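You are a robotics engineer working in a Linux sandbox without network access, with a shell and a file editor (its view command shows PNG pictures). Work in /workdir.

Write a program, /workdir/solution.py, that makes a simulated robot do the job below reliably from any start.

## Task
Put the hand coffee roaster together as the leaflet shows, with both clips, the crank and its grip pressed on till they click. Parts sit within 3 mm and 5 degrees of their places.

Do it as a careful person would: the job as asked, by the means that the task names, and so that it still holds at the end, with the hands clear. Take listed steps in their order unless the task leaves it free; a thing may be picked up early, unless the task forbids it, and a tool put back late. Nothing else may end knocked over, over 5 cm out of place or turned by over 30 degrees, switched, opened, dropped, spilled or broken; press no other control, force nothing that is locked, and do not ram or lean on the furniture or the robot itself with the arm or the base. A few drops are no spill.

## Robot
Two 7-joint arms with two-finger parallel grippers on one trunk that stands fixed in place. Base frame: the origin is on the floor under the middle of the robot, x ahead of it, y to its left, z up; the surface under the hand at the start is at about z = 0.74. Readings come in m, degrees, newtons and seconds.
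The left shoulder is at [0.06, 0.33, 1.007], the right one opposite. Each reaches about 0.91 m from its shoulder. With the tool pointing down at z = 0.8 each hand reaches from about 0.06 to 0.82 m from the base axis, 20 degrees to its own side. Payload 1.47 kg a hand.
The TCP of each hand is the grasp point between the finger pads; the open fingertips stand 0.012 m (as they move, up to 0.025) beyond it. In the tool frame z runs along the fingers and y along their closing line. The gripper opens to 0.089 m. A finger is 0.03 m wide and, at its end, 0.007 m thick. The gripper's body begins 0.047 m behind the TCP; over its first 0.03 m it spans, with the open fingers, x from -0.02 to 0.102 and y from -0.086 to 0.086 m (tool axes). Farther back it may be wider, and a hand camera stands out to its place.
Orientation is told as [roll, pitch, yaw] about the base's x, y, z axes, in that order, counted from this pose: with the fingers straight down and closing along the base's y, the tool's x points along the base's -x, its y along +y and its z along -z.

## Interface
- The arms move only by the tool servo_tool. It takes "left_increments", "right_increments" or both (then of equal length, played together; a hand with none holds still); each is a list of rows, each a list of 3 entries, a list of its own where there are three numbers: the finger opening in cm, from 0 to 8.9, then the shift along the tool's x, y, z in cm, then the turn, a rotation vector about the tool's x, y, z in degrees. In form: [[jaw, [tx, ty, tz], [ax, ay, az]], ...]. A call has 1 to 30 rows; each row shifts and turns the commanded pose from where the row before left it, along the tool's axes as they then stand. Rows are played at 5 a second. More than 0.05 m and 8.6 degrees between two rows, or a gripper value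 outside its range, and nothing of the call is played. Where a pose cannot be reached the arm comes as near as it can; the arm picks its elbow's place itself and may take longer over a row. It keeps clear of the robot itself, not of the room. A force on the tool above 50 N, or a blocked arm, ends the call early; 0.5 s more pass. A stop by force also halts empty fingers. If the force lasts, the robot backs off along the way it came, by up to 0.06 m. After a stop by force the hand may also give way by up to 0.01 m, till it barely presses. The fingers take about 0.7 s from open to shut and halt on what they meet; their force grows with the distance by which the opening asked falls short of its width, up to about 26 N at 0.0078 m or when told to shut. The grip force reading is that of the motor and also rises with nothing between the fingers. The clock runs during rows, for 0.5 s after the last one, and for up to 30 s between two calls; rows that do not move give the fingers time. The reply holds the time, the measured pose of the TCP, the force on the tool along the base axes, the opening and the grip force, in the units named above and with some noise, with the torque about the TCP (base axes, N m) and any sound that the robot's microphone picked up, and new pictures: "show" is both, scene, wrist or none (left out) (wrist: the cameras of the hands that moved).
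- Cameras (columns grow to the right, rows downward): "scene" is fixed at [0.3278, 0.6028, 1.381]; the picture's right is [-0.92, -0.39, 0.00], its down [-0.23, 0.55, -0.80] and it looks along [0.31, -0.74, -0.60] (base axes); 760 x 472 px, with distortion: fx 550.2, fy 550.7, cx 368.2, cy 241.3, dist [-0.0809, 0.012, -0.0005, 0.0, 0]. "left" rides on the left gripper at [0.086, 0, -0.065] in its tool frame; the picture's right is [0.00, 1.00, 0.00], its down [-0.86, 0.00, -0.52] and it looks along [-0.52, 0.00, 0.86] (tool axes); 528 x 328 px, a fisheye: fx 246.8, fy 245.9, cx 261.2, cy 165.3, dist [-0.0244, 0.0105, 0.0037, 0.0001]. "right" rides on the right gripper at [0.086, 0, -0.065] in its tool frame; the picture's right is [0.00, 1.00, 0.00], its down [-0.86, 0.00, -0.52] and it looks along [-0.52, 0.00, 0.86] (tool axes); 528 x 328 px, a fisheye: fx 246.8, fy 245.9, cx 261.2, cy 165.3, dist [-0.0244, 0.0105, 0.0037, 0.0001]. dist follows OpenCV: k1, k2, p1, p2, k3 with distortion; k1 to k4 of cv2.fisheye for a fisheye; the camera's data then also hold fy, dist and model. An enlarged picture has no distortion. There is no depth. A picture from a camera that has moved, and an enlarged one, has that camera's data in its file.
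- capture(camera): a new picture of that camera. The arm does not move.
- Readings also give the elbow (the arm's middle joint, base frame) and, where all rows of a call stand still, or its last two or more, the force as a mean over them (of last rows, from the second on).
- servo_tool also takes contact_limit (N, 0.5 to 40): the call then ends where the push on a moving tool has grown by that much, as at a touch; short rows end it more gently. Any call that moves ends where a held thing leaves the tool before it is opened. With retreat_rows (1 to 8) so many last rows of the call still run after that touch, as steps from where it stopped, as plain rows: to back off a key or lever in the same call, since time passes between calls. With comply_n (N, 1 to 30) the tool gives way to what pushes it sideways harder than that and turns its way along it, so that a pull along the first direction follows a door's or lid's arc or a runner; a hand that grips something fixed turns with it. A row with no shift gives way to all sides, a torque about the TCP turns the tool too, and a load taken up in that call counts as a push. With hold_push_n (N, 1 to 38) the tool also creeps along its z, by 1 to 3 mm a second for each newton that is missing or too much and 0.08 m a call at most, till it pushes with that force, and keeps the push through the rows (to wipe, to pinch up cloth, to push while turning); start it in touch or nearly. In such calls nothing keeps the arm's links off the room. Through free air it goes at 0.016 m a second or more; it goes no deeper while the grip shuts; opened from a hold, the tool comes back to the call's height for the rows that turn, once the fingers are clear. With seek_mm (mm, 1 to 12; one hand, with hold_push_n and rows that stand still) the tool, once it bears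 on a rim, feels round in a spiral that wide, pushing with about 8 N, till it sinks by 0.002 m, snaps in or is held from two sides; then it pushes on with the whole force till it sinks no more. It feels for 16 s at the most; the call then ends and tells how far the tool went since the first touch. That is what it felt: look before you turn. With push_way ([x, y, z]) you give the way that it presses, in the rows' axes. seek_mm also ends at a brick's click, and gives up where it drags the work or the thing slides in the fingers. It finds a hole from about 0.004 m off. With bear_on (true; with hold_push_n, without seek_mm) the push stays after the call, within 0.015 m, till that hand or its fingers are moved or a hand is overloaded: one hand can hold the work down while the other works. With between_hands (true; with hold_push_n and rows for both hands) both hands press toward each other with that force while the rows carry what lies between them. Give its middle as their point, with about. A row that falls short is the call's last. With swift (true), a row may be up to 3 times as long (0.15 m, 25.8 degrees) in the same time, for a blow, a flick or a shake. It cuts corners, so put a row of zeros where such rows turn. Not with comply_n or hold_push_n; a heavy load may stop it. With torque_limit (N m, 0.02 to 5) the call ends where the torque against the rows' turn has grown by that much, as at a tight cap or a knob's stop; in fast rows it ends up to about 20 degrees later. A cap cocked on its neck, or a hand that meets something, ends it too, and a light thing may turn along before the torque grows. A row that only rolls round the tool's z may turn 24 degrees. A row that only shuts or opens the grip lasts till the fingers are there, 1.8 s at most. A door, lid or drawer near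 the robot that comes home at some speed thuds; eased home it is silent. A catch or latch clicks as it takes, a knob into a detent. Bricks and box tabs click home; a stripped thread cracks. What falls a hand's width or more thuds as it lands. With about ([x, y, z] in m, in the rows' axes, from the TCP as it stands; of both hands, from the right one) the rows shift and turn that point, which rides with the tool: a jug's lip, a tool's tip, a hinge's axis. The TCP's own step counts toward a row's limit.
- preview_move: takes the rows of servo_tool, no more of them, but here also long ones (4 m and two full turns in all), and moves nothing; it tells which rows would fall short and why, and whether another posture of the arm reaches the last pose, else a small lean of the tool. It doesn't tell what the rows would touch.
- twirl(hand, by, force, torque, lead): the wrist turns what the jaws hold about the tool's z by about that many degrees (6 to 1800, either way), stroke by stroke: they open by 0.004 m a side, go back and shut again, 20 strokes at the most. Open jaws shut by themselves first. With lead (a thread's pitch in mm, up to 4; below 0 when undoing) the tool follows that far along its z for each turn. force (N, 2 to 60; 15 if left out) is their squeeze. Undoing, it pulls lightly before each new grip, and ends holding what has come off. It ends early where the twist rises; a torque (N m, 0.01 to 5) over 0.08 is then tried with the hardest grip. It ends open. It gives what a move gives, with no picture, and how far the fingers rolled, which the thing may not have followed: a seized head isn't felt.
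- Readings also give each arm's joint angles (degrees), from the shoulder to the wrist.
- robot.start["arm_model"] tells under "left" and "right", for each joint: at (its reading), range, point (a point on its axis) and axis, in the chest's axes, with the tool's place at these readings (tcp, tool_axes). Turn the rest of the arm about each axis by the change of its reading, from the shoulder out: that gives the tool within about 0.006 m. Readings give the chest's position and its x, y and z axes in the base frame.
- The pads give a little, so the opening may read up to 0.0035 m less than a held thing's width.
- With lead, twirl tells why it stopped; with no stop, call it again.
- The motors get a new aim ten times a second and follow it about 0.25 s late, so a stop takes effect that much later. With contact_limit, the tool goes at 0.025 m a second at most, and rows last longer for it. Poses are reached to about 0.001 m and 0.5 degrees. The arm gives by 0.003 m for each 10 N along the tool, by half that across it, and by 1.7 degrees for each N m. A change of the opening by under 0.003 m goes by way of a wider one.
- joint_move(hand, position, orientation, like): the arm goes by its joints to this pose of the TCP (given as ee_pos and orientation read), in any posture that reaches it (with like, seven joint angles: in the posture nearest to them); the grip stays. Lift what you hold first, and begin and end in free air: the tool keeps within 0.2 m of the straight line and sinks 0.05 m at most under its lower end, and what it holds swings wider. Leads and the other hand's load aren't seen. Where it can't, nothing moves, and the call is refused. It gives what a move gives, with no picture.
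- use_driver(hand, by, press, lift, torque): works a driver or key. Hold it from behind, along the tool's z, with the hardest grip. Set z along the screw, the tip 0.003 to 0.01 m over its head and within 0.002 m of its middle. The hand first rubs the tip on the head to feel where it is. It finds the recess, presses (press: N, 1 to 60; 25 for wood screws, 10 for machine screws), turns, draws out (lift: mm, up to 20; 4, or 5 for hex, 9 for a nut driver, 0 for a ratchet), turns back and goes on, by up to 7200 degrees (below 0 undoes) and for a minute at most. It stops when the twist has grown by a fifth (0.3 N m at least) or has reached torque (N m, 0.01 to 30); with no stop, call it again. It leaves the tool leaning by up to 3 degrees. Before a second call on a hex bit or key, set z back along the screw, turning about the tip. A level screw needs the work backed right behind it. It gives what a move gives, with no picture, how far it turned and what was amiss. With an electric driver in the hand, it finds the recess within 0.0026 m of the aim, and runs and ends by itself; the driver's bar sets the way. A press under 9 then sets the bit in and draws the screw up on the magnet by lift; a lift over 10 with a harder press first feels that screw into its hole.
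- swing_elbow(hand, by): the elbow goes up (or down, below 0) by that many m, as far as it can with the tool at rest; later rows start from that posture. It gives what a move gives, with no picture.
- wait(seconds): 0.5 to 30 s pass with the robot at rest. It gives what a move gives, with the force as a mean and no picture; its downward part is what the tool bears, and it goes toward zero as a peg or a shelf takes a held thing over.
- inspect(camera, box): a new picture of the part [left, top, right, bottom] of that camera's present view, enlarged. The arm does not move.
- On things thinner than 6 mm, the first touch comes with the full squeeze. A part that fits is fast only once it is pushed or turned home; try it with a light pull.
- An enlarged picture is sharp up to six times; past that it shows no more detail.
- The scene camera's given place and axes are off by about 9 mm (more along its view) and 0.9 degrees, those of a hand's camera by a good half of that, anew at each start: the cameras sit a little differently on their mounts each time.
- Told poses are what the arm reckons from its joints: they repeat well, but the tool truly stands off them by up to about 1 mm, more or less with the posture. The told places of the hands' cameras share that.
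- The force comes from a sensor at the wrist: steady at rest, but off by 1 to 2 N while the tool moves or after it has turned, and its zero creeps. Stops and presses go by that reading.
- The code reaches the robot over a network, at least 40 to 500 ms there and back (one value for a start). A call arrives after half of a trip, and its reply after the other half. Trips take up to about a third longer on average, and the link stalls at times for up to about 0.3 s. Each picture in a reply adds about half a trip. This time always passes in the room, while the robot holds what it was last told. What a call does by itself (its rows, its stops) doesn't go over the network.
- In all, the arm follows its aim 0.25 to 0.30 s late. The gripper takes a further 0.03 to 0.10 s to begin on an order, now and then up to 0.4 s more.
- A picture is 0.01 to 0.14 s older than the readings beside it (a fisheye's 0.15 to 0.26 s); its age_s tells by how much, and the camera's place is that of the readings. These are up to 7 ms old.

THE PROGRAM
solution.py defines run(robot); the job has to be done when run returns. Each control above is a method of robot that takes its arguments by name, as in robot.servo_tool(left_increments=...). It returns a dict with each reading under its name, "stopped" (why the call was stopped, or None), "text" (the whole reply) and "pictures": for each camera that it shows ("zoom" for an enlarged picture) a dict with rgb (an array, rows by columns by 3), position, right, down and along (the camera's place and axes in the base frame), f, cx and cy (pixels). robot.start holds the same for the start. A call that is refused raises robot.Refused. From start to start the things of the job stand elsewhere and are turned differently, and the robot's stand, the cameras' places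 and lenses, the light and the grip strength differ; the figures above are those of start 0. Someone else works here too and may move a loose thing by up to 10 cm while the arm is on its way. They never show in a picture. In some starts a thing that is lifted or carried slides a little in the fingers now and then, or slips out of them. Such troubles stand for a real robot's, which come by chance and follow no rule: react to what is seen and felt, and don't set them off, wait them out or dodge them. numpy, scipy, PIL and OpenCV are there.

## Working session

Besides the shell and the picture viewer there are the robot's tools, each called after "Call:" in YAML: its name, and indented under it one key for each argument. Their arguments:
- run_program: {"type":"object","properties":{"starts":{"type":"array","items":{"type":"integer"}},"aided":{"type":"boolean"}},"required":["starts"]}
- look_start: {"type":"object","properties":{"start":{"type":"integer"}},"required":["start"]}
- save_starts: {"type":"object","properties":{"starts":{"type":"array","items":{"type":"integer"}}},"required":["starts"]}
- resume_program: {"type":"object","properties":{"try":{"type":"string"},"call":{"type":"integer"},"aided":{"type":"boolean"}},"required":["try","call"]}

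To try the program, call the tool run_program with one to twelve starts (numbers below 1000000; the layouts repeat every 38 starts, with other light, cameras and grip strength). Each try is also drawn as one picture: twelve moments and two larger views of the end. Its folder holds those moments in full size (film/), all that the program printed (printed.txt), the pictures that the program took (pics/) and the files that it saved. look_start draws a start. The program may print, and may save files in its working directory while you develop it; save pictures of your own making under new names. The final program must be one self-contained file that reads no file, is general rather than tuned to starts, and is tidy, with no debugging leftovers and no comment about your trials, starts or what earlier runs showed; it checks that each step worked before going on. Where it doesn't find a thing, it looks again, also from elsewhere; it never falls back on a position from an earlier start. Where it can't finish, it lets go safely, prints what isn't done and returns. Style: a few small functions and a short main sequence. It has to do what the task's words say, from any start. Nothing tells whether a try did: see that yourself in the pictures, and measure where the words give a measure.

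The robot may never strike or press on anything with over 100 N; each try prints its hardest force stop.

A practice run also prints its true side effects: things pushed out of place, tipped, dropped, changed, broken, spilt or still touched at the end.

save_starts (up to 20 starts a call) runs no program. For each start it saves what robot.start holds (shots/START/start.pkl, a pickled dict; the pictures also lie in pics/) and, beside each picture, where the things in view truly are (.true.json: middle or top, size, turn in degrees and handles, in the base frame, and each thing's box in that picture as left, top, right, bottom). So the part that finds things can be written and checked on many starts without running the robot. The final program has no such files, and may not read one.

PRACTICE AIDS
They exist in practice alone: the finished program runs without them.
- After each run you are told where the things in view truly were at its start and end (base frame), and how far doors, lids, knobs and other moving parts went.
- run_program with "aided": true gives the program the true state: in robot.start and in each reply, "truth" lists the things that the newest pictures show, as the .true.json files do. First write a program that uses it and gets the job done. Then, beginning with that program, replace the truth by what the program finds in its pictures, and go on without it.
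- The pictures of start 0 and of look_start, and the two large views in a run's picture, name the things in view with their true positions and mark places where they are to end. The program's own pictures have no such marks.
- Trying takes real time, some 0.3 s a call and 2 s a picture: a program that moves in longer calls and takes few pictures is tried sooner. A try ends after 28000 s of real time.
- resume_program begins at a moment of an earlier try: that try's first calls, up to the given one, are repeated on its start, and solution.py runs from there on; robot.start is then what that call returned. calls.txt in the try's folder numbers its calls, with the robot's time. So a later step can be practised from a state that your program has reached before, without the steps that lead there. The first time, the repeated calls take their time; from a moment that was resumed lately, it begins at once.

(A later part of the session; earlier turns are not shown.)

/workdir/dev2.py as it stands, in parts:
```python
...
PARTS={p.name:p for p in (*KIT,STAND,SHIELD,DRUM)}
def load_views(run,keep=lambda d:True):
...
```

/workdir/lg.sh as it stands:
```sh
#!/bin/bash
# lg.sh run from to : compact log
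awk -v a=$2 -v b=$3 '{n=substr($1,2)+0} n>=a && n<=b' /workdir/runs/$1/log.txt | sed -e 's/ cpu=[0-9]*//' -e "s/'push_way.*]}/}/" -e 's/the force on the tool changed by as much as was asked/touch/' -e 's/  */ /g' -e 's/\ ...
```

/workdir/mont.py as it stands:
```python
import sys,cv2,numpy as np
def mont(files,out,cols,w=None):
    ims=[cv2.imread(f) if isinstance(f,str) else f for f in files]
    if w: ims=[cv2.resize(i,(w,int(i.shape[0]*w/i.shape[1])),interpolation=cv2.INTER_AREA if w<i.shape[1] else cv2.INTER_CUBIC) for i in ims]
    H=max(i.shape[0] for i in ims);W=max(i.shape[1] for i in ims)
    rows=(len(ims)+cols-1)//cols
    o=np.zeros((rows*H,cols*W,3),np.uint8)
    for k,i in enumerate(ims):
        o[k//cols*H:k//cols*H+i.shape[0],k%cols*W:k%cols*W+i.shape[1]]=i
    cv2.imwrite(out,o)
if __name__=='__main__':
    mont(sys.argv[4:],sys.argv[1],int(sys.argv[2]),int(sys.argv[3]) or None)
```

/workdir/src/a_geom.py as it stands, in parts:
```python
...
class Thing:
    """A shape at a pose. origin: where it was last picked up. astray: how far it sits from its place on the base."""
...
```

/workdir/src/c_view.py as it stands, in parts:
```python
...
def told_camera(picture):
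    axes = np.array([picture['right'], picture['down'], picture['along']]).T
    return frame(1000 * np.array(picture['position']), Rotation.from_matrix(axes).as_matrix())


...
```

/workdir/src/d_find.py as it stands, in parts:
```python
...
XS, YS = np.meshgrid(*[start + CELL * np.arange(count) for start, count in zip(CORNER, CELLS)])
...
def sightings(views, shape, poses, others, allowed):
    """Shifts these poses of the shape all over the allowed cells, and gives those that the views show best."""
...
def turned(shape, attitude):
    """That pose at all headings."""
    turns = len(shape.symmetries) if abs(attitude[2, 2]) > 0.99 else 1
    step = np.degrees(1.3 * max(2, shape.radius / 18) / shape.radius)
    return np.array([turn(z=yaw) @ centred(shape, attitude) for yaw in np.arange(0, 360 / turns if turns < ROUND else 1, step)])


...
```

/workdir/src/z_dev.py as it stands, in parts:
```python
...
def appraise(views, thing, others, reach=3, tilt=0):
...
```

```bash
cd /workdir && for r in runs/020_start*; do echo "== $r"; awk '/stock base/{exit} /APP/ && / 3 views| 2 views| 1 views| 4 views/' $r/log.txt | sed -e 's/ cpu=[0-9]*//' -e 's/  */ /g' -e 's/\[ /[/g' | awk '{print}' | sed -e 's/ up .*//' -e 's/^\[[0-9]* t=[0-9]*\] APP //' -e 's/find //' | grep -E "clip|crank|grip|wick|ring|lid|cup" | tr '\n' ';'; echo; done
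```

```text
== runs/020_start20
16 flame ring 3 views 0.38 at [522.8 371.8 746.4];22 snuffer lid 3 views 0.60 at [645.7 -6. 749.6];23 snuffer lid 3 views 0.60 at [645.5 -6.1 749.8];24 snuffer lid 3 views 0.14 at [581.3 442.5 750.5];25 snuffer lid 3 views 0.17 at [581.5 389.3 750.5];30 grip 3 views 0.47 at [492.7 -53.7 757.8];34 crank 3 views 0.44 at [521.1 -203.5 752.3];41 bearing block 3 views 0.54 at [658.2 195.4 747.5];42 bearing block 3 views 0.54 at [658.3 195.4 747.4];43 bearing block 3 views 0.51 at [594.1 -1.7 746.8];44 bearing block 3 views 0.51 at [593.9 -1.7 746.9];49 bearing block 3 views 0.51 at [594. -1.6 746.8];50 bearing block 3 views 0.52 at [593.9 -1.6 746.8];55 clip 3 views 0.46 at [414.7 -122.4 748.1];56 clip 3 views 0.46 at [414.8 -122.3 747.9];57 clip 3 views 0.43 at [547.3 -50.3 748.4];60 clip 3 views 0.43 at [547.2 -50.2 748.2];
== runs/020_start21
16 flame ring 3 views 0.44 at [567.6 107.2 746.2];29 grip 3 views 0.47 at [556. -183.1 758.6];31 crank 3 views 0.51 at [661.5 -121.9 752.9];36 bearing block 3 views 0.47 at [518.9 -94.7 748.1];37 bearing block 3 views 0.49 at [594.8 -139. 747.6];40 bearing block 3 views 0.47 at [519. -94.7 747.7];45 clip 3 views 0.48 at [567.4 -261.5 748.3];46 clip 3 views 0.43 at [724.2 -92. 749.1];50 clip 3 views 0.44 at [724.2 -92. 749.1];51 clip 3 views 0.32 at [660.9 377.2 748.5];
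== runs/020_start22
15 flame ring 3 views 0.39 at [591.4 241.1 747.4];22 snuffer lid 3 views 0.55 at [750.3 44.3 750.7];23 snuffer lid 3 views 0.14 at [580.5 440.7 750.6];24 snuffer lid 3 views 0.14 at [579.7 390.1 750.4];25 snuffer lid 3 views 0.16 at [580.5 336.8 750.6];33 crank 3 views 0.52 at [642. -206.7 752.3];41 bearing block 3 views 0.48 at [595.8 -153.4 747.6];42 bearing block 3 views 0.52 at [452.5 37.3 747.8];48 bearing block 3 views 0.49 at [595.6 -153.4 747.5];52 clip 3 views 0.45 at [456.4 -26.9 748.7];53 clip 3 views 0.55 at [700.7 -239.7 747.9];56 clip 3 views 0.47 at [456.5 -27.1 748.5];
== runs/020_start23
13 flame ring 3 views 0.50 at [504.7 175.3 746.2];31 crank 3 views 0.54 at [450.3 -355.5 752.5];34 bearing block 3 views 0.48 at [540.5 -234.8 746.5];36 bearing block 3 views 0.46 at [494.3 -277.7 746.8];37 bearing block 3 views 0.01 at [733.1 316.8 747.4];43 clip 3 views 0.38 at [670.5 -5.4 748.3];44 clip 3 views 0.36 at [661.6 320.5 749.2];45 clip 3 views 0.36 at [661.6 320.5 749.2];50 clip 3 views 0.34 at [661.5 320.2 748.9];51 clip 3 views 0.34 at [661.5 320.2 748.9];59 clip 3 views 0.35 at [661.6 319.8 748.7];60 clip 3 views 0.31 at [661.6 330.7 748.9];
== runs/020_start24
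21 flame ring 3 views 0.38 at [840.8 222.3 747.2];22 flame ring 3 views 0.13 at [727.1 438. 746.9];23 flame ring 3 views 0.10 at [730.9 434.8 747.2];39 crank 3 views 0.52 at [731.7 -126.8 752.9];40 crank 3 views 0.52 at [731.7 -126.8 753. ];44 bearing block 3 views 0.50 at [578.5 -200.3 746.7];45 bearing block 3 views 0.52 at [599.4 -295.6 746.8];48 bearing block 3 views 0.50 at [578.6 -200.6 746.6];55 clip 3 views 0.57 at [630.6 -162.1 748.6];56 clip 3 views 0.27 at [661. 385.6 749.2];
== runs/020_start25
13 flame ring 3 views 0.43 at [417.9 -111.3 746.3];25 grip 3 views 0.45 at [743.2 -102.9 758.3];27 crank 3 views 0.48 at [632. -344.7 752.7];30 bearing block 3 views 0.53 at [535.9 -315.9 747.7];31 bearing block 3 views 0.45 at [664.2 -268.2 747.8];33 bearing block 3 views 0.45 at [664.2 -268.3 747.9];38 clip 3 views 0.45 at [403.5 -218.3 748.7];39 clip 3 views 0.45 at [403.5 -218.2 748.5];40 clip 3 views 0.40 at [432. -322.6 748.7];43 clip 3 views 0.32 at [433.1 -325.1 748.6];44 clip 3 views 0.00 at [555.8 402.1 749. ];47 clip 3 views 0.39 at [432.2 -322.8 748.7];
== runs/020_start26
19 flame ring 3 views 0.45 at [360.3 9.7 747.8];27 grip 3 views 0.45 at [393. -180.3 758. ];30 crank 3 views 0.08 at [596. 482.6 753.1];31 crank 3 views 0.54 at [598. -234.1 752.1];32 crank 3 views 0.11 at [407.3 -79.5 753.1];36 bearing block 3 views 0.51 at [525.7 -217.3 747.1];37 bearing block 3 views 0.49 at [749.2 131.8 748.6];39 bearing block 3 views 0.50 at [749.3 131.8 748.5];44 clip 3 views 0.52 at [407.1 -77.6 748.5];48 clip 3 views 0.52 at [583.6 -141.6 748.6];49 clip 3 views 0.05 at [588.1 473.4 748.8];50 clip 3 views 0.10 at [666. 304.8 749. ];
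== runs/020_start27
18 flame ring 3 views 0.44 at [518.3 135.8 747.7];36 bearing block 3 views 0.55 at [672.3 -274. 746.3];37 bearing block 3 views 0.52 at [566.6 -227.5 746.3];40 bearing block 3 views 0.52 at [566.6 -227.2 746.5];43 clip 3 views 0.53 at [517.2 -294. 748.7];44 clip 3 views 0.56 at [502.5 -190. 748.6];46 clip 3 views 0.54 at [517. -293.6 748.9];
== runs/020_start28
13 flame ring 3 views 0.45 at [659.8 -0.9 746.1];29 crank 3 views 0.55 at [491.2 -155.5 752.2];33 bearing block 3 views 0.55 at [691.2 87.2 748. ];34 bearing block 3 views 0.46 at [372.7 -226.2 747.6];37 bearing block 3 views 0.46 at [372.8 -226.1 747.3];42 clip 3 views 0.47 at [401.2 123.2 748.6];43 clip 3 views 0.48 at [331.2 -128.1 747.9];44 clip 3 views 0.48 at [331. -128.1 747.9];47 clip 3 views 0.48 at [401.2 123.4 748.3];
== runs/020_start29
10 burner cup 3 views 0.54 at [454.6 -58.1 753. ];11 burner cup 3 views 0.39 at [451.7 -57. 753.8];16 flame ring 3 views 0.43 at [530.2 320.3 746.9];34 crank 3 views 0.54 at [616.9 -223. 752. ];35 crank 3 views 0.22 at [712.2 429. 753.4];39 bearing block 3 views 0.48 at [510. 31. 748.1];40 bearing block 3 views 0.47 at [499.3 102.6 748. ];43 bearing block 3 views 0.47 at [499.3 102.6 748. ];48 clip 3 views 0.58 at [445.6 -195.1 747.8];52 clip 3 views 0.32 at [710.5 431.4 748.7];53 clip 3 views 0.48 at [507. -135. 748.3];54 clip 3 views 0.05 at [771.5 373.3 748.8];
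== runs/020_start30
15 burner cup 3 views 0.57 at [663.5 -37.8 755.1];23 flame ring 3 views 0.48 at [494.9 207.1 747.2];36 grip 3 views 0.49 at [624.7 -319.6 758.6];37 grip 3 views 0.24 at [529.4 308.9 758.2];39 crank 3 views 0.57 at [690.6 -105.7 754.4];43 bearing block 3 views 0.51 at [563.3 -5.2 748.5];44 bearing block 3 views 0.52 at [516.6 -334.3 747.8];47 bearing block 3 views 0.50 at [563. -5.9 748.2];51 clip 3 views 0.48 at [651.1 -165.4 749.3];54 clip 3 views 0.27 at [710.8 330. 749.2];55 clip 3 views 0.00 at [774.9 276.2 749. ];56 clip 3 views 0.08 at [788.9 383.5 748.9];
== runs/020_start31
17 flame ring 3 views 0.46 at [662.5 -125.5 746.8];25 snuffer lid 3 views 0.59 at [761.1 95.4 750. ];26 snuffer lid 3 views 0.15 at [580.7 443.9 750.4];32 crank 3 views 0.50 at [456. -217.4 753.6];38 bearing block 3 views 0.48 at [596. -129.6 748. ];39 bearing block 3 views 0.22 at [591.6 -131.2 747.1];40 bearing block 3 views 0.48 at [786.2 45. 746.6];44 bearing block 3 views 0.48 at [786. 44.3 747.8];49 clip 3 views 0.51 at [598.4 -248.2 748.8];50 clip 3 views 0.46 at [675.5 -260.8 748.9];53 clip 3 views 0.46 at [675.5 -260.7 748.7];
```

```bash
cd /workdir && cat > t81.py <<'EOF'
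import sys,re
exec(open('dev2.py').read())
out=[]
for run in sorted(os.path.basename(r) for r in glob.glob('runs/020_start*'))[int(sys.argv[1])::2]:
    lines=[]
    for l in open(f'runs/{run}/log.txt'):
        if 'stock base' in l: last=int(l[1:].split()[0]);break
        m=re.match(r'\[(\d+) .*APP \d+ find (.*) 3 views ([\d.]+) at \[(.*?)\]',l)
        if m and m[2] in ('clip','flame ring','grip','crank') and float(m[3])>.2: lines.append((int(m[1]),m[2],float(m[3]),np.array(m[4].split(),float)))
    views=load_views(run,lambda d:d['n']<=last and d['who']=='tour')
    seen=[]
    for n,name,score,at in lines:
        if any(n==a and norm(at-b)<3 for a,b in seen): continue
        seen.append((n,at))
        vs=[v for v in views if v.n<=n][-3:];shape=PARTS[name]
        others=[t for t in vs[0].things if norm(t.pose[:3,3])>1]
        allowed=np.hypot(XS-at[0],YS-at[1])<4
        ps=sightings(vs,shape,turned(shape,np.eye(4)),others,allowed)
        s,pose=appraise(vs,Thing(shape,ps[0]),others)
        print(run,n,name,score,'%.2f'%s,at,flush=True)
        out.append(dict(run=run,n=n,name=name,score=s,pose=pose,others=[(t.shape.name,t.pose) for t in others],views=[(dict(v.picture,rgb=cv2.imencode('.png',v.picture['rgb'])[1]),v.gap,inv(told_camera(v.picture))@v.camera) for v in vs]))
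pickle.dump(out,open(f'cand{sys.argv[1]}.pkl','wb'))
EOF
export OMP_NUM_THREADS=1 OPENBLAS_NUM_THREADS=1; (timeout 300 python3 t81.py 0 > c0.txt 2>&1 &  timeout 300 python3 t81.py 1 > c1.txt 2>&1; wait); cat c0.txt c1.txt | cut -c1-100
```

```text
020_start20 54 flame ring 0.38 0.38 [522.8 371.8 746.4]
020_start20 81 grip 0.47 0.47 [492.7 -53.7 757.8]
020_start20 87 crank 0.44 0.45 [ 521.1 -203.5  752.3]
020_start20 114 clip 0.46 0.45 [ 414.7 -122.4  748.1]
020_start20 120 clip 0.43 0.43 [547.3 -50.3 748.4]
020_start20 126 clip 0.43 0.43 [547.2 -50.2 748.2]
020_start22 46 flame ring 0.39 0.39 [591.4 241.1 747.4]
020_start22 77 crank 0.52 0.52 [ 642.  -206.7  752.3]
020_start22 103 clip 0.45 0.45 [456.4 -26.9 748.7]
020_start22 109 clip 0.55 0.56 [ 700.7 -239.7  747.9]
020_start22 115 clip 0.47 0.46 [456.5 -27.1 748.5]
020_start24 46 flame ring 0.38 0.38 [840.8 222.3 747.2]
020_start24 60 crank 0.52 0.52 [ 731.7 -126.8  752.9]
020_start24 84 clip 0.57 0.57 [ 630.6 -162.1  748.6]
020_start24 92 clip 0.27 0.27 [661.  385.6 749.2]
020_start26 62 flame ring 0.45 0.45 [360.3   9.7 747.8]
020_start26 69 grip 0.45 0.45 [ 393.  -180.3  758. ]
020_start26 84 crank 0.54 0.54 [ 598.  -234.1  752.1]
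020_start26 117 clip 0.52 0.52 [407.1 -77.6 748.5]
020_start26 123 clip 0.52 0.52 [ 583.6 -141.6  748.6]
020_start28 53 flame ring 0.45 0.45 [659.8  -0.9 746.1]
020_start28 59 crank 0.55 0.55 [ 491.2 -155.5  752.2]
020_start28 86 clip 0.47 0.45 [401.2 123.2 748.6]
020_start28 93 clip 0.48 0.48 [ 331.2 -128.1  747.9]
020_start28 100 clip 0.48 0.46 [401.2 123.4 748.3]
020_start30 61 flame ring 0.48 0.39 [494.9 207.1 747.2]
020_start30 68 grip 0.49 0.50 [ 624.7 -319.6  758.6]
020_start30 75 grip 0.24 0.24 [529.4 308.9 758.2]
020_start30 83 crank 0.57 0.57 [ 690.6 -105.7  754.4]
020_start30 107 clip 0.48 0.48 [ 651.1 -165.4  749.3]
020_start30 114 clip 0.27 0.28 [710.8 330.  749.2]
020_start21 54 flame ring 0.44 0.44 [567.6 107.2 746.2]
020_start21 61 grip 0.47 0.47 [ 556.  -183.1  758.6]
020_start21 67 crank 0.51 0.51 [ 661.5 -121.9  752.9]
020_start21 91 clip 0.48 0.48 [ 567.4 -261.5  748.3]
020_start21 97 clip 0.43 0.43 [724.2 -92.  749.1]
020_start21 103 clip 0.44 0.43 [724.2 -92.  749.1]
020_start21 110 clip 0.32 0.32 [660.9 377.2 748.5]
020_start23 54 flame ring 0.5 0.49 [504.7 175.3 746.2]
020_start23 61 crank 0.54 0.54 [ 450.3 -355.5  752.5]
020_start23 88 clip 0.38 0.37 [670.5  -5.4 748.3]
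020_start23 96 clip 0.36 0.35 [661.6 320.5 749.2]
020_start23 102 clip 0.34 0.33 [661.5 320.2 748.9]
020_start23 132 clip 0.35 0.32 [661.6 319.8 748.7]
020_start23 132 clip 0.31 0.31 [661.6 330.7 748.9]
020_start25 47 flame ring 0.43 0.43 [ 417.9 -111.3  746.3]
020_start25 56 grip 0.45 0.45 [ 743.2 -102.9  758.3]
020_start25 62 crank 0.48 0.48 [ 632.  -344.7  752.7]
020_start25 86 clip 0.45 0.45 [ 403.5 -218.3  748.7]
020_start25 92 clip 0.4 0.40 [ 432.  -322.6  748.7]
020_start25 98 clip 0.32 0.32 [ 433.1 -325.1  748.6]
020_start25 128 clip 0.39 0.39 [ 432.2 -322.8  748.7]
020_start27 54 flame ring 0.44 0.44 [518.3 135.8 747.7]
020_start27 79 clip 0.53 0.43 [ 517.2 -294.   748.7]
020_start27 85 clip 0.56 0.56 [ 502.5 -190.   748.6]
020_start27 91 clip 0.54 0.54 [ 517.  -293.6  748.9]
020_start29 60 flame ring 0.43 0.43 [530.2 320.3 746.9]
020_start29 67 crank 0.54 0.54 [ 616.9 -223.   752. ]
020_start29 74 crank 0.22 0.23 [712.2 429.  753.4]
020_start29 100 clip 0.58 0.58 [ 445.6 -195.1  747.8]
020_start29 107 clip 0.32 0.33 [710.5 431.4 748.7]
020_start29 115 clip 0.48 0.48 [ 507.  -135.   748.3]
020_start31 63 flame ring 0.46 0.46 [ 662.5 -125.5  746.8]
020_start31 84 crank 0.5 0.50 [ 456.  -217.4  753.6]
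020_start31 112 clip 0.51 0.51 [ 598.4 -248.2  748.8]
020_start31 118 clip 0.46 0.46 [ 675.5 -260.8  748.9]
020_start31 124 clip 0.46 0.46 [ 675.5 -260.7  748.7]
```

```bash
cd /workdir && cat runs/020_start28/printed.txt; grep -n "get out of the way\|TROUBLE\|Trouble" runs/020_start28/log.txt | head -20
```

```text
Trying again, as the left hand does not get out of the way.
Trying again, as the left hand does not get out of the way.
Trying again, as the left hand does not get out of the way.
Trying again, as the left hand does not get out of the way.
Trying again, as the left hand does not get out of the way.
Trying again, as the left hand does not get out of the way.
Trying again, as the wind shield stops 17 mm short of its seat.
164:[140 t=399 cpu=99]   TROUBLE ask<unfold<park<travel : refused: it found no way there; nothing moved
166:[141 t=399 cpu=99]   TROUBLE ask<unfold<park<travel : refused: it found no way there; nothing moved
167:[141 t=399 cpu=99]   TROUBLE park<travel<mount<fit_part : the left hand does not get out of the way
173:[145 t=402 cpu=99]   TROUBLE ask<unfold<park<tour : refused: it found no way there; nothing moved
175:[146 t=402 cpu=99]   TROUBLE ask<unfold<park<tour : refused: it found no way there; nothing moved
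176:[146 t=402 cpu=99]   TROUBLE park<tour<look_around<locate : the left hand does not get out of the way
221:[192 t=540 cpu=125]   TROUBLE ask<unfold<park<travel : refused: it found no way there; nothing moved
223:[193 t=540 cpu=125]   TROUBLE ask<unfold<park<travel : refused: it found no way there; nothing moved
224:[193 t=540 cpu=125]   TROUBLE park<travel<mount<fit_part : the left hand does not get out of the way
230:[197 t=543 cpu=125]   TROUBLE ask<unfold<park<tour : refused: it found no way there; nothing moved
232:[198 t=543 cpu=125]   TROUBLE ask<unfold<park<tour : refused: it found no way there; nothing moved
233:[198 t=543 cpu=125]   TROUBLE park<tour<look_around<locate : the left hand does not get out of the way
278:[244 t=677 cpu=146]   TROUBLE ask<unfold<park<travel : refused: it found no way there; nothing moved
280:[245 t=677 cpu=146]   TROUBLE ask<unfold<park<travel : refused: it found no way there; nothing moved
281:[245 t=677 cpu=146]   TROUBLE park<travel<mount<fit_part : the left hand does not get out of the way
287:[249 t=681 cpu=146]   TROUBLE ask<unfold<park<tour : refused: it found no way there; nothing moved
289:[250 t=681 cpu=146]   TROUBLE ask<unfold<park<tour : refused: it found no way there; nothing moved
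290:[250 t=681 cpu=146]   TROUBLE park<tour<look_around<locate : the left hand does not get out of the way
598:[508 t=1180 cpu=223]   TROUBLE insert<mount<fit_part : the wind shield stops 17 mm short of its seat
```

```bash
cd /workdir && Q=1 W=230 ./lg.sh 020_start28 124 152; echo ...; Q=1 W=230 ./lg.sh 020_start28 182 202 | grep -v APP; echo ...;  Q=1 W=230 ./lg.sh 020_start28 236 256 | grep -v APP; echo ...; Q=1 W=230 ./lg.sh 020_start28 285 300 | grep -v APP
```

```text
[125 t=363] servo r 16 p [504.7 3.1 899.9] [0.2 0. 100.2] F [0.3 -0.3 -0.6] gap 88.7 0.1 q [50. 21. -15. 102. 6. 58. 112.] 
[126 t=363] REG 53 calibrate_on_base base 1 moved [-0.5 -0.4 0. 0.1 -0.1 -0. ] at [521.2 27.8 754. ] sup 0.71
[126 t=363] REG 54 calibrate_on_base base 1 moved [-0.1 0.2 0.3 0.2 0.3 -0. ] at [521.6 28.4 754.2] sup 0.75
[126 t=363] REG 55 calibrate_on_base base 1 moved [0.6 -0.1 -0. -0. 0.1 0.1] at [522.4 28.1 753.9] sup 0.67
[126 t=363] REG 56 calibrate_on_base base 1 moved [0.1 -0.6 0.1 -0.1 0.2 0. ] at [521.8 27.5 754. ] sup 0.76
[126 t=363] corr [[0.04, 0.32, -8.67, 0.08, 0.43, -0.29], [0.1, -1.23, -3.45, -0.25, 0.42, -0.48]] base [521.7 27.9 740. ] -91.41639106162329
[126 t=363] ===== (0, 'chaff pan')
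[126 t=363] plan chaff pan left w 58.0 grasp [-15.6 0. 37.2 -90. 0. 155.9] posture [580.9 32.3 125.3]
[127 t=369] servo r 17 p [307. -419.2 1000. ] [0. 0. 43.6] F [0. -0.3 -0.2] gap 88.7 0.0 q [17. -50. -27. 147. -20. 81. 139.] 
[128 t=375] servo l 29 p [744.6 -21.1 830.7] [0. 59.9 -175.2] F [-0.1 0. -0.2] gap 65.5 0.0 q [42. 52. -16. 79. -88. 24. 120.] 
[129 t=375] APP 57 confirm chaff pan 1 views 0.24 at [762. -18.4 750.4] up 1.00 moved [1.1 0.3 -0. ]
[130 t=377] servo l 2 p [747.5 -19.3 799.3] [0. 59.9 -174.6] F [0. 0.7 -0.1] gap 65.5 0.1 q [42. 56. -17. 77. -90. 24. 124.] 
[131 t=378] servo l 6 {cl: 5} p [746.2 -19.9 776.1] [0.1 59.9 -175. ] F [0.1 -0.4 0.2] gap 65.5 0.1 q [43. 59. -17. 75. -92. 23. 127.] 
[132 t=380] servo l 2 p [746.4 -19.9 777.1] [-0.1 60.4 -175.2] F [-0.1 -0.2 0.2] gap 65.5 0.0 q [43. 59. -18. 75. -93. 23. 128.] 
[133 t=381] servo l 2 p [746.4 -19.9 777.1] [-0.2 60.4 -175.2] F [-0.4 0. 0.3] gap 58.0 28.0 q [43. 59. -18. 75. -93. 24. 128.] 
[134 t=382] servo l 4 p [747.1 -19.7 831.7] [-0.2 60.3 -175.2] F [0.2 -0.1 -1.7] gap 58.0 27.4 q [42. 52. -16. 79. -88. 24. 120.] 
[135 t=389] servo l 30 p [671.7 1.7 849.1] [-28.3 -43.9 12.5] F [0.2 -0.8 -0.6] gap 58.0 27.9 q [30. 39. -5. 87. -158. -4. 8.] 
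[136 t=396] servo l 30 p [589.7 23.3 853. ] [48.7 16.7 -167.8] F [-1.1 -1.1 -1. ] gap 58.0 27.7 q [-24. 53. 55. 93. -176. -18. -174.] left hand out of reach, approached as far as the arm can: row 30 (row 30: joint 5, 7 at its end 
[136 t=396] AGAIN left
[137 t=397] servo l 18 p [582.9 30.9 857.2] [46.9 17.8 -169.3] F [-0.3 -1. -0.9] gap 58.0 27.7 q [-25. 50. 55. 95. -176. -18. -174.] left hand out of reach, approached as far as the arm can: row 2 (row 2: joint 5, 7 at its end (1 
[138 t=398] servo l 17 p [576.9 39. 862. ] [44.6 18.5 -170.5] F [-0.7 -0.7 -0.8] gap 58.0 27.7 q [-25. 47. 54. 96. -176. -19. -174.] left hand out of reach, approached as far as the arm can: row 2 (row 2: joint 5, 7 at its end (1 
[139 t=399] servo l 17 p [569.6 46.8 866.6] [42.8 19.3 -172.1] F [-0.5 -1. -0.7] gap 58.0 27.6 q [-26. 45. 54. 98. -176. -20. -174.] left hand out of reach, approached as far as the arm can: row 2 (row 2: joint 5, 7 at its end (1 
[140 t=399] joint_move EXC Refused('it found no way there; nothing moved')
[140 t=399] TROUBLE ask<unfold<park<travel : refused: it found no way there; nothing moved
[141 t=399] joint_move EXC Refused('it found no way there; nothing moved')
[141 t=399] TROUBLE ask<unfold<park<travel : refused: it found no way there; nothing moved
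[141 t=399] TROUBLE park<travel<mount<fit_part : the left hand does not get out of the way
[141 t=399] LOCATE base [521.7 27.9 754. ] true []
[142 t=400] servo l 17 p [563.2 53.5 870.8] [40.5 19.9 -173.9] F [-0.2 -1. -1. ] gap 58.0 27.3 q [-25. 42. 53. 99. -176. -22. -174.] left hand out of reach, approached as far as the arm can: row 2 (row 2: joint 5, 7 at its end (1 
[143 t=401] servo l 17 p [559.1 57.2 873.8] [39.3 20.2 -174.8] F [-0.5 -1. -0.8] gap 58.0 27.5 q [-25. 41. 52. 100. -176. -22. -174.] left hand out of reach, approached as far as the arm can: row 2 (row 2: joint 5, 7 at its end (1
[144 t=402] servo l 17 p [556.2 59.2 875.6] [38.2 20.8 -175.5] F [-0.5 -0.6 -0.3] gap 58.0 27.9 q [-25. 39. 52. 100. -176. -22. -174.] left hand out of reach, approached as far as the arm can: row 2 (row 2: joint 5, 7 at its end (
[145 t=402] joint_move EXC Refused('it found no way there; nothing moved')
[145 t=402] TROUBLE ask<unfold<park<tour : refused: it found no way there; nothing moved
[146 t=402] joint_move EXC Refused('it found no way there; nothing moved')
[146 t=402] TROUBLE ask<unfold<park<tour : refused: it found no way there; nothing moved
[146 t=402] TROUBLE park<tour<look_around<locate : the left hand does not get out of the way
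[146 t=402] SETDOWN chaff pan [762.3 -18.5 739.6] tilt 0
[147 t=409] servo l 30 p [652. 19.8 854.4] [-34.2 -33.5 27.5] F [0.1 -0.5 -1.4] gap 58.0 28.1 q [-6. 37. 33. 104. -110. 12. -45.] 
[148 t=415] servo l 27 p [746.2 -19.5 831.2] [-0.5 60.2 -175.6] F [0.1 -0.1 -1.1] gap 58.0 28.4 q [0. 63. 50. 82. -125. 57. 109.] 
[149 t=417] servo l 5 {cl: 6} p [747. -20.2 797.6] [0.1 60.3 -174.8] F [0.2 -0.2 -1. ] gap 58.0 27.8 q [2. 66. 48. 80. -127. 57. 112.] 
[150 t=420] servo l 11 {cl: 4} p [747. -20.7 777.3] [-0.1 60.4 -175. ] F [0. 0.4 0.2] gap 58.0 27.9 q [3. 69. 46. 79. -129. 56. 113.] STOP stopped in row 11 (left hand): touch; 
[151 t=421] servo l 2 p [747. -20.7 777.3] [-0.1 60.4 -174.9] F [0.3 0. -0.3] gap 62.3 0.1 q [3. 69. 46. 79. -129. 56. 113.] 
[152 t=423] servo l 5 p [747. -20.4 832.2] [-0.1 60.4 -175. ] F [-0.1 0. 0. ] gap 62.3 0.0 q [1. 62. 48. 82. -124. 57. 110.] 
[152 t=423] LOCATE base [521.7 27.9 754. ] true []
...
[182 t=518] servo l 2 p [748.1 -19.7 800.3] [-0.2 60.6 -175.1] F [-0.3 -0.1 -0.5] gap 66.1 0.0 q [14. 58. 28. 79. -116. 46. 118.] 
[183 t=520] servo l 6 {cl: 5} p [747.1 -19.8 777.8] [-0.3 60.4 -174.7] F [0.3 -0.2 0.4] gap 66.1 0.0 q [15. 61. 27. 77. -117. 47. 120.] 
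[184 t=521] servo l 2 p [748.1 -19.6 778. ] [-0.2 60.4 -174.6] F [0.1 -0.2 0.4] gap 66.1 0.0 q [15. 61. 27. 77. -117. 46. 120.] 
[185 t=522] servo l 2 p [748. -19.7 778. ] [-0.2 60.4 -174.8] F [-0.4 -0.5 0.1] gap 58.0 28.2 q [15. 61. 27. 77. -117. 46. 120.] 
[186 t=524] servo l 4 p [748.4 -19.8 833.2] [-0.2 60.3 -174.8] F [0.2 0.1 -1. ] gap 58.0 27.9 q [12. 55. 30. 80. -113. 47. 115.] 
[187 t=530] servo l 30 p [672.8 1.1 848.9] [-28.9 -43.1 13.8] F [-0.5 -0.7 -0.7] gap 58.0 27.7 q [19. 38. 5. 92. -132. 1. -25.] 
[188 t=537] servo l 30 p [590.9 24. 852.7] [48.2 17.2 -167.9] F [-0.6 -0.4 -0.3] gap 58.0 28.1 q [-24. 52. 54. 93. -176. -18. -174.] left hand out of reach, approached as far as the arm can: row 29 (row 29: joint 5, 7 at its end (
[188 t=537] AGAIN left
[189 t=538] servo l 18 p [584.4 31.6 857.5] [46.4 18.1 -169.4] F [-0.5 -0.6 -0.5] gap 58.0 27.8 q [-24. 50. 54. 95. -176. -19. -174.] left hand out of reach, approached as far as the arm can: row 2 (row 2: joint 5, 7 at its end (1
[190 t=539] servo l 18 p [577.4 39.7 861.7] [44.3 18.7 -170.9] F [-0.5 -0.3 -0.7] gap 58.0 28.1 q [-25. 47. 53. 96. -176. -20. -174.] left hand out of reach, approached as far as the arm can: row 2 (row 2: joint 5, 7 at its end (1
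[191 t=540] servo l 17 p [570.7 47. 865.7] [42.1 19.4 -172.6] F [-0.7 -0.2 -0.5] gap 58.0 27.6 q [-25. 44. 53. 97. -176. -21. -174.] left hand out of reach, approached as far as the arm can: row 2 (row 2: joint 5, 7 at its end (1 
[192 t=540] joint_move EXC Refused('it found no way there; nothing moved')
[192 t=540] TROUBLE ask<unfold<park<travel : refused: it found no way there; nothing moved
[193 t=540] joint_move EXC Refused('it found no way there; nothing moved')
[193 t=540] TROUBLE ask<unfold<park<travel : refused: it found no way there; nothing moved
[193 t=540] TROUBLE park<travel<mount<fit_part : the left hand does not get out of the way
[193 t=540] LOCATE base [522.1 28.5 754.6] true []
[194 t=541] servo l 17 p [563.7 54.2 870.4] [40.2 20.1 -174.3] F [-0.9 -0.5 -1.2] gap 58.0 27.4 q [-25. 42. 52. 99. -176. -22. -175.] left hand out of reach, approached as far as the arm can: row 2 (row 2: joint 5, 7 at its end (1
[195 t=542] servo l 17 p [560.8 57.7 873.4] [38.9 20.4 -175.2] F [-1.2 -0.4 -0.7] gap 58.0 27.5 q [-25. 41. 52. 99. -176. -23. -175.] left hand out of reach, approached as far as the arm can: row 2 (row 2: joint 5, 7 at its end (1
[196 t=543] servo l 16 p [557.8 60.3 875.6] [38. 20.4 -175.5] F [-0.6 -0.7 -0.8] gap 58.0 27.6 q [-24. 39. 52. 100. -176. -23. -174.] left hand out of reach, approached as far as the arm can: row 2 (row 2: joint 5, 7 at its end (1
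[197 t=543] joint_move EXC Refused('it found no way there; nothing moved')
[197 t=543] TROUBLE ask<unfold<park<tour : refused: it found no way there; nothing moved
[198 t=543] joint_move EXC Refused('it found no way there; nothing moved')
[198 t=543] TROUBLE ask<unfold<park<tour : refused: it found no way there; nothing moved
[198 t=543] TROUBLE park<tour<look_around<locate : the left hand does not get out of the way
[198 t=543] SETDOWN chaff pan [763.3 -18.2 741. ] tilt 0
[199 t=550] servo l 30 p [656.2 17.6 854.7] [-37.9 -30.1 34.8] F [0.1 -0.6 -1.2] gap 58.0 28.1 q [-4. 37. 31. 103. -110. 13. -36.] 
[200 t=556] servo l 26 p [747.8 -21. 833.2] [-0.2 60.4 -175.2] F [0.3 0.2 -1. ] gap 58.0 27.5 q [2. 62. 47. 82. -123. 56. 110.] 
[201 t=558] servo l 5 {cl: 6} p [747.8 -19.2 798.5] [-0.1 60.4 -174.6] F [0.2 0.1 -1. ] gap 58.0 27.0 q [3. 66. 47. 80. -127. 57. 112.] 
[202 t=561] servo l 11 {cl: 4} p [748.6 -20.3 777.9] [-0.2 60.4 -174.7] F [0.5 -0.1 0.3] gap 58.0 28.0 q [4. 68. 46. 78. -128. 56. 114.] STOP stopped in row 10 (left hand): touch; 
...
[236 t=659] servo l 2 p [747.1 -19.2 777.9] [-0.4 60.2 -174.5] F [0.1 0.2 0.4] gap 66.1 0.1 q [15. 61. 27. 77. -117. 47. 120.] 
[237 t=660] servo l 2 p [747. -19.5 778. ] [-0.3 60.2 -174.5] F [0.6 0.5 0.4] gap 58.0 27.6 q [15. 61. 27. 77. -117. 47. 120.] 
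[238 t=661] servo l 4 p [746.2 -19.2 832.5] [-0.4 60.1 -174.5] F [0.3 0.1 -1. ] gap 58.0 27.4 q [14. 54. 28. 80. -112. 46. 115.] 
[239 t=668] servo l 30 p [666.5 2.8 847.2] [-26.2 -44.6 7.3] F [-0.1 -0.1 -0.6] gap 58.0 27.4 q [15. 38. 10. 92. -139. 0. -25.] 
[240 t=674] servo l 30 p [591.1 24.2 852.5] [48.4 17.1 -167.8] F [-0.2 -0.2 -0.2] gap 58.0 27.5 q [-24. 53. 55. 93. -176. -18. -174.] left hand out of reach, approached as far as the arm can: row 28 (row 28: joint 5, 7 at its end 
[240 t=674] AGAIN left
[241 t=675] servo l 18 p [584.2 31.8 856.2] [46.6 17.9 -169.3] F [-0.2 -0.4 -0.3] gap 58.0 27.8 q [-25. 50. 54. 95. -176. -18. -174.] left hand out of reach, approached as far as the arm can: row 2 (row 2: joint 5, 7 at its end (1
[242 t=676] servo l 19 p [577.3 39.9 859.9] [44.5 18.9 -170.4] F [-1. -0.6 -0.4] gap 58.0 27.3 q [-25. 47. 54. 97. -176. -19. -174.] left hand out of reach, approached as far as the arm can: row 2 (row 2: joint 5, 7 at its end (1 
[243 t=677] servo l 18 p [570.9 47. 865.9] [42.2 19.6 -172.2] F [-0.1 -0.8 0. ] gap 58.0 28.0 q [-25. 44. 53. 98. -176. -20. -174.] left hand out of reach, approached as far as the arm can: row 2 (row 2: joint 5, 7 at its end (1 i
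[244 t=677] joint_move EXC Refused('it found no way there; nothing moved')
[244 t=677] TROUBLE ask<unfold<park<travel : refused: it found no way there; nothing moved
[245 t=677] joint_move EXC Refused('it found no way there; nothing moved')
[245 t=677] TROUBLE ask<unfold<park<travel : refused: it found no way there; nothing moved
[245 t=677] TROUBLE park<travel<mount<fit_part : the left hand does not get out of the way
[245 t=677] LOCATE base [522.1 28.5 755. ] true []
[246 t=679] servo l 17 p [563.8 53.5 869.9] [40.1 20.4 -174. ] F [-0.2 -1. -0.5] gap 58.0 28.1 q [-25. 42. 52. 99. -176. -21. -174.] left hand out of reach, approached as far as the arm can: row 2 (row 2: joint 5, 7 at its end (1 
[247 t=680] servo l 17 p [561.5 56.1 871.6] [39.4 20.3 -174.7] F [-0.1 -0.1 -0.1] gap 58.0 27.5 q [-25. 41. 52. 99. -176. -22. -174.] left hand out of reach, approached as far as the arm can: row 2 (row 2: joint 5, 7 at its end (1
[248 t=681] servo l 17 p [558.8 58.8 873.9] [38.3 20.8 -175.1] F [-0.1 -0.6 -0.6] gap 58.0 28.2 q [-25. 40. 52. 100. -176. -22. -174.] left hand out of reach, approached as far as the arm can: row 2 (row 2: joint 5, 7 at its end (
[249 t=681] joint_move EXC Refused('it found no way there; nothing moved')
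[249 t=681] TROUBLE ask<unfold<park<tour : refused: it found no way there; nothing moved
[250 t=681] joint_move EXC Refused('it found no way there; nothing moved')
[250 t=681] TROUBLE ask<unfold<park<tour : refused: it found no way there; nothing moved
[250 t=681] TROUBLE park<tour<look_around<locate : the left hand does not get out of the way
[250 t=681] SETDOWN chaff pan [762.3 -17.9 740.6] tilt 0
[251 t=688] servo l 30 p [652.9 19.9 854.2] [-34.5 -33.6 28. ] F [-0.1 -0.3 -0.4] gap 58.0 28.0 q [-4. 37. 31. 104. -111. 12. -43.] 
[252 t=693] servo l 27 p [746. -19.6 833. ] [-0.7 60.2 -175.1] F [0.3 0.3 -0.8] gap 58.0 27.9 q [2. 62. 47. 82. -122. 56. 110.] 
[253 t=696] servo l 5 {cl: 6} p [746.8 -20.4 797.7] [0.2 60.2 -173.8] F [-0.3 0.1 -0.8] gap 58.0 27.9 q [3. 66. 47. 80. -126. 57. 112.] 
[254 t=699] servo l 11 {cl: 4} p [747.6 -19.3 778. ] [0. 60.2 -174.5] F [0.4 0.2 0.2] gap 58.0 27.7 q [4. 68. 45. 79. -128. 56. 114.] STOP stopped in row 11 (left hand): touch; 
[255 t=700] servo l 2 p [747.6 -19.4 777.9] [0. 60.2 -174.5] F [0.4 -0.2 0.1] gap 62.3 0.0 q [4. 68. 45. 79. -128. 56. 114.] 
[256 t=702] servo l 5 p [747.5 -19.4 833.2] [0. 60.2 -174.5] F [0.1 0.2 -0.6] gap 62.3 0.0 q [2. 62. 47. 82. -122. 56. 110.] 
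[256 t=702] LOCATE base [522.1 28.5 755. ] true []
...
[285 t=792] servo r 22 p [757.5 -21.2 834.5] [0.1 20.2 -174.7] F [0.1 -0.1 -0.8] gap 65.5 0.1 q [18. 56. 13. 61. -24. 46. 32.] 
[287 t=794] servo r 2 p [756. -17.7 802.2] [-0.4 20.1 -174.9] F [0.1 0.1 -0.7] gap 65.5 0.0 q [18. 59. 13. 62. -25. 43. 34.] 
[288 t=796] servo r 6 {cl: 5} p [757.6 -18.8 780.5] [0.1 20.2 -174.7] F [0.2 -0.1 0. ] gap 65.5 0.1 q [19. 61. 12. 61. -25. 41. 34.] 
[289 t=796] servo r 2 p [756.1 -18.4 780.8] [-0.4 20. -174.9] F [0.2 -0.1 0. ] gap 65.5 0.0 q [18. 61. 12. 62. -25. 41. 34.] 
[290 t=798] servo r 2 p [756.1 -18.5 780.8] [-0.4 20. -174.9] F [0.2 0. 0. ] gap 58.0 27.7 q [18. 61. 12. 62. -25. 41. 34.] 
[291 t=800] servo r 4 p [755.9 -18.8 835.4] [-0.4 20. -174.9] F [-0.1 -0.1 -1.4] gap 58.0 27.5 q [18. 56. 13. 61. -23. 46. 32.] 
[292 t=804] servo r 20 p [522.5 20.3 834.1] [0.1 19.9 -91.2] F [0.2 -0.2 -1.1] gap 58.0 27.6 q [-16. 37. 53. 112. -21. 34. -44.] 
[293 t=806] servo r 3 p [521.3 20.2 833.8] [0.1 19.9 -91.7] F [0.2 0.1 -1.1] gap 58.0 27.3 q [-16. 37. 53. 113. -21. 34. -43.] 
[294 t=810] servo l 11 p [521.8 326. 910.1] [-0.1 -0.1 -89.8] F [0.6 0. -0.6] gap 88.7 0.1 q [-11. 2. 12. 124. -0. 54. 91.] 
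[296 t=810] REG 76 tie base 1 moved [-1. -0.3 0. 0. 0. -0. ] at [521.2 28.2 754.9] sup 0.60
[296 t=810] REG 77 seen_grasp chaff pan 1 moved [0. 0.2 0.2 0.1 -0.2 0.2] at [521.5 28.7 804.9] sup 0.51
[296 t=810] GOAL [521.1 19.7 790.9] [15.8 15.6 -90.8] slide [0.2 -0. -0.1 0. 0.1 -0. ]
[297 t=814] servo r 7 {cl: 6} p [521.5 20.2 813.6] [0.1 19.9 -91.7] F [0.1 0.1 -1.1] gap 58.0 27.8 q [-14. 39. 50. 113. -23. 31. -43.] 
[299 t=814] REG 78 tie base 1 moved [-0.2 0.1 0. 0. 0. 0. ] at [521. 28.2 754.9] sup 0.57
[299 t=814] REG 79 seen_grasp chaff pan 1 moved [0. 0.5 -0.2 0.1 -0.1 0.2] at [521.5 29.4 784.4] sup 0.55
[299 t=814] GOAL [521. 19. 791.1] [15.9 15.5 -90.8] slide [0.4 -0. 0.3 0. 0.1 -0. ]
[300 t=816] servo r 2 p [520.7 19. 812.8] [-0.6 20.2 -92. ] F [0. 0. -1.2] gap 58.0 27.6 q [-14. 39. 51. 113. -22. 32. -44.] 
```

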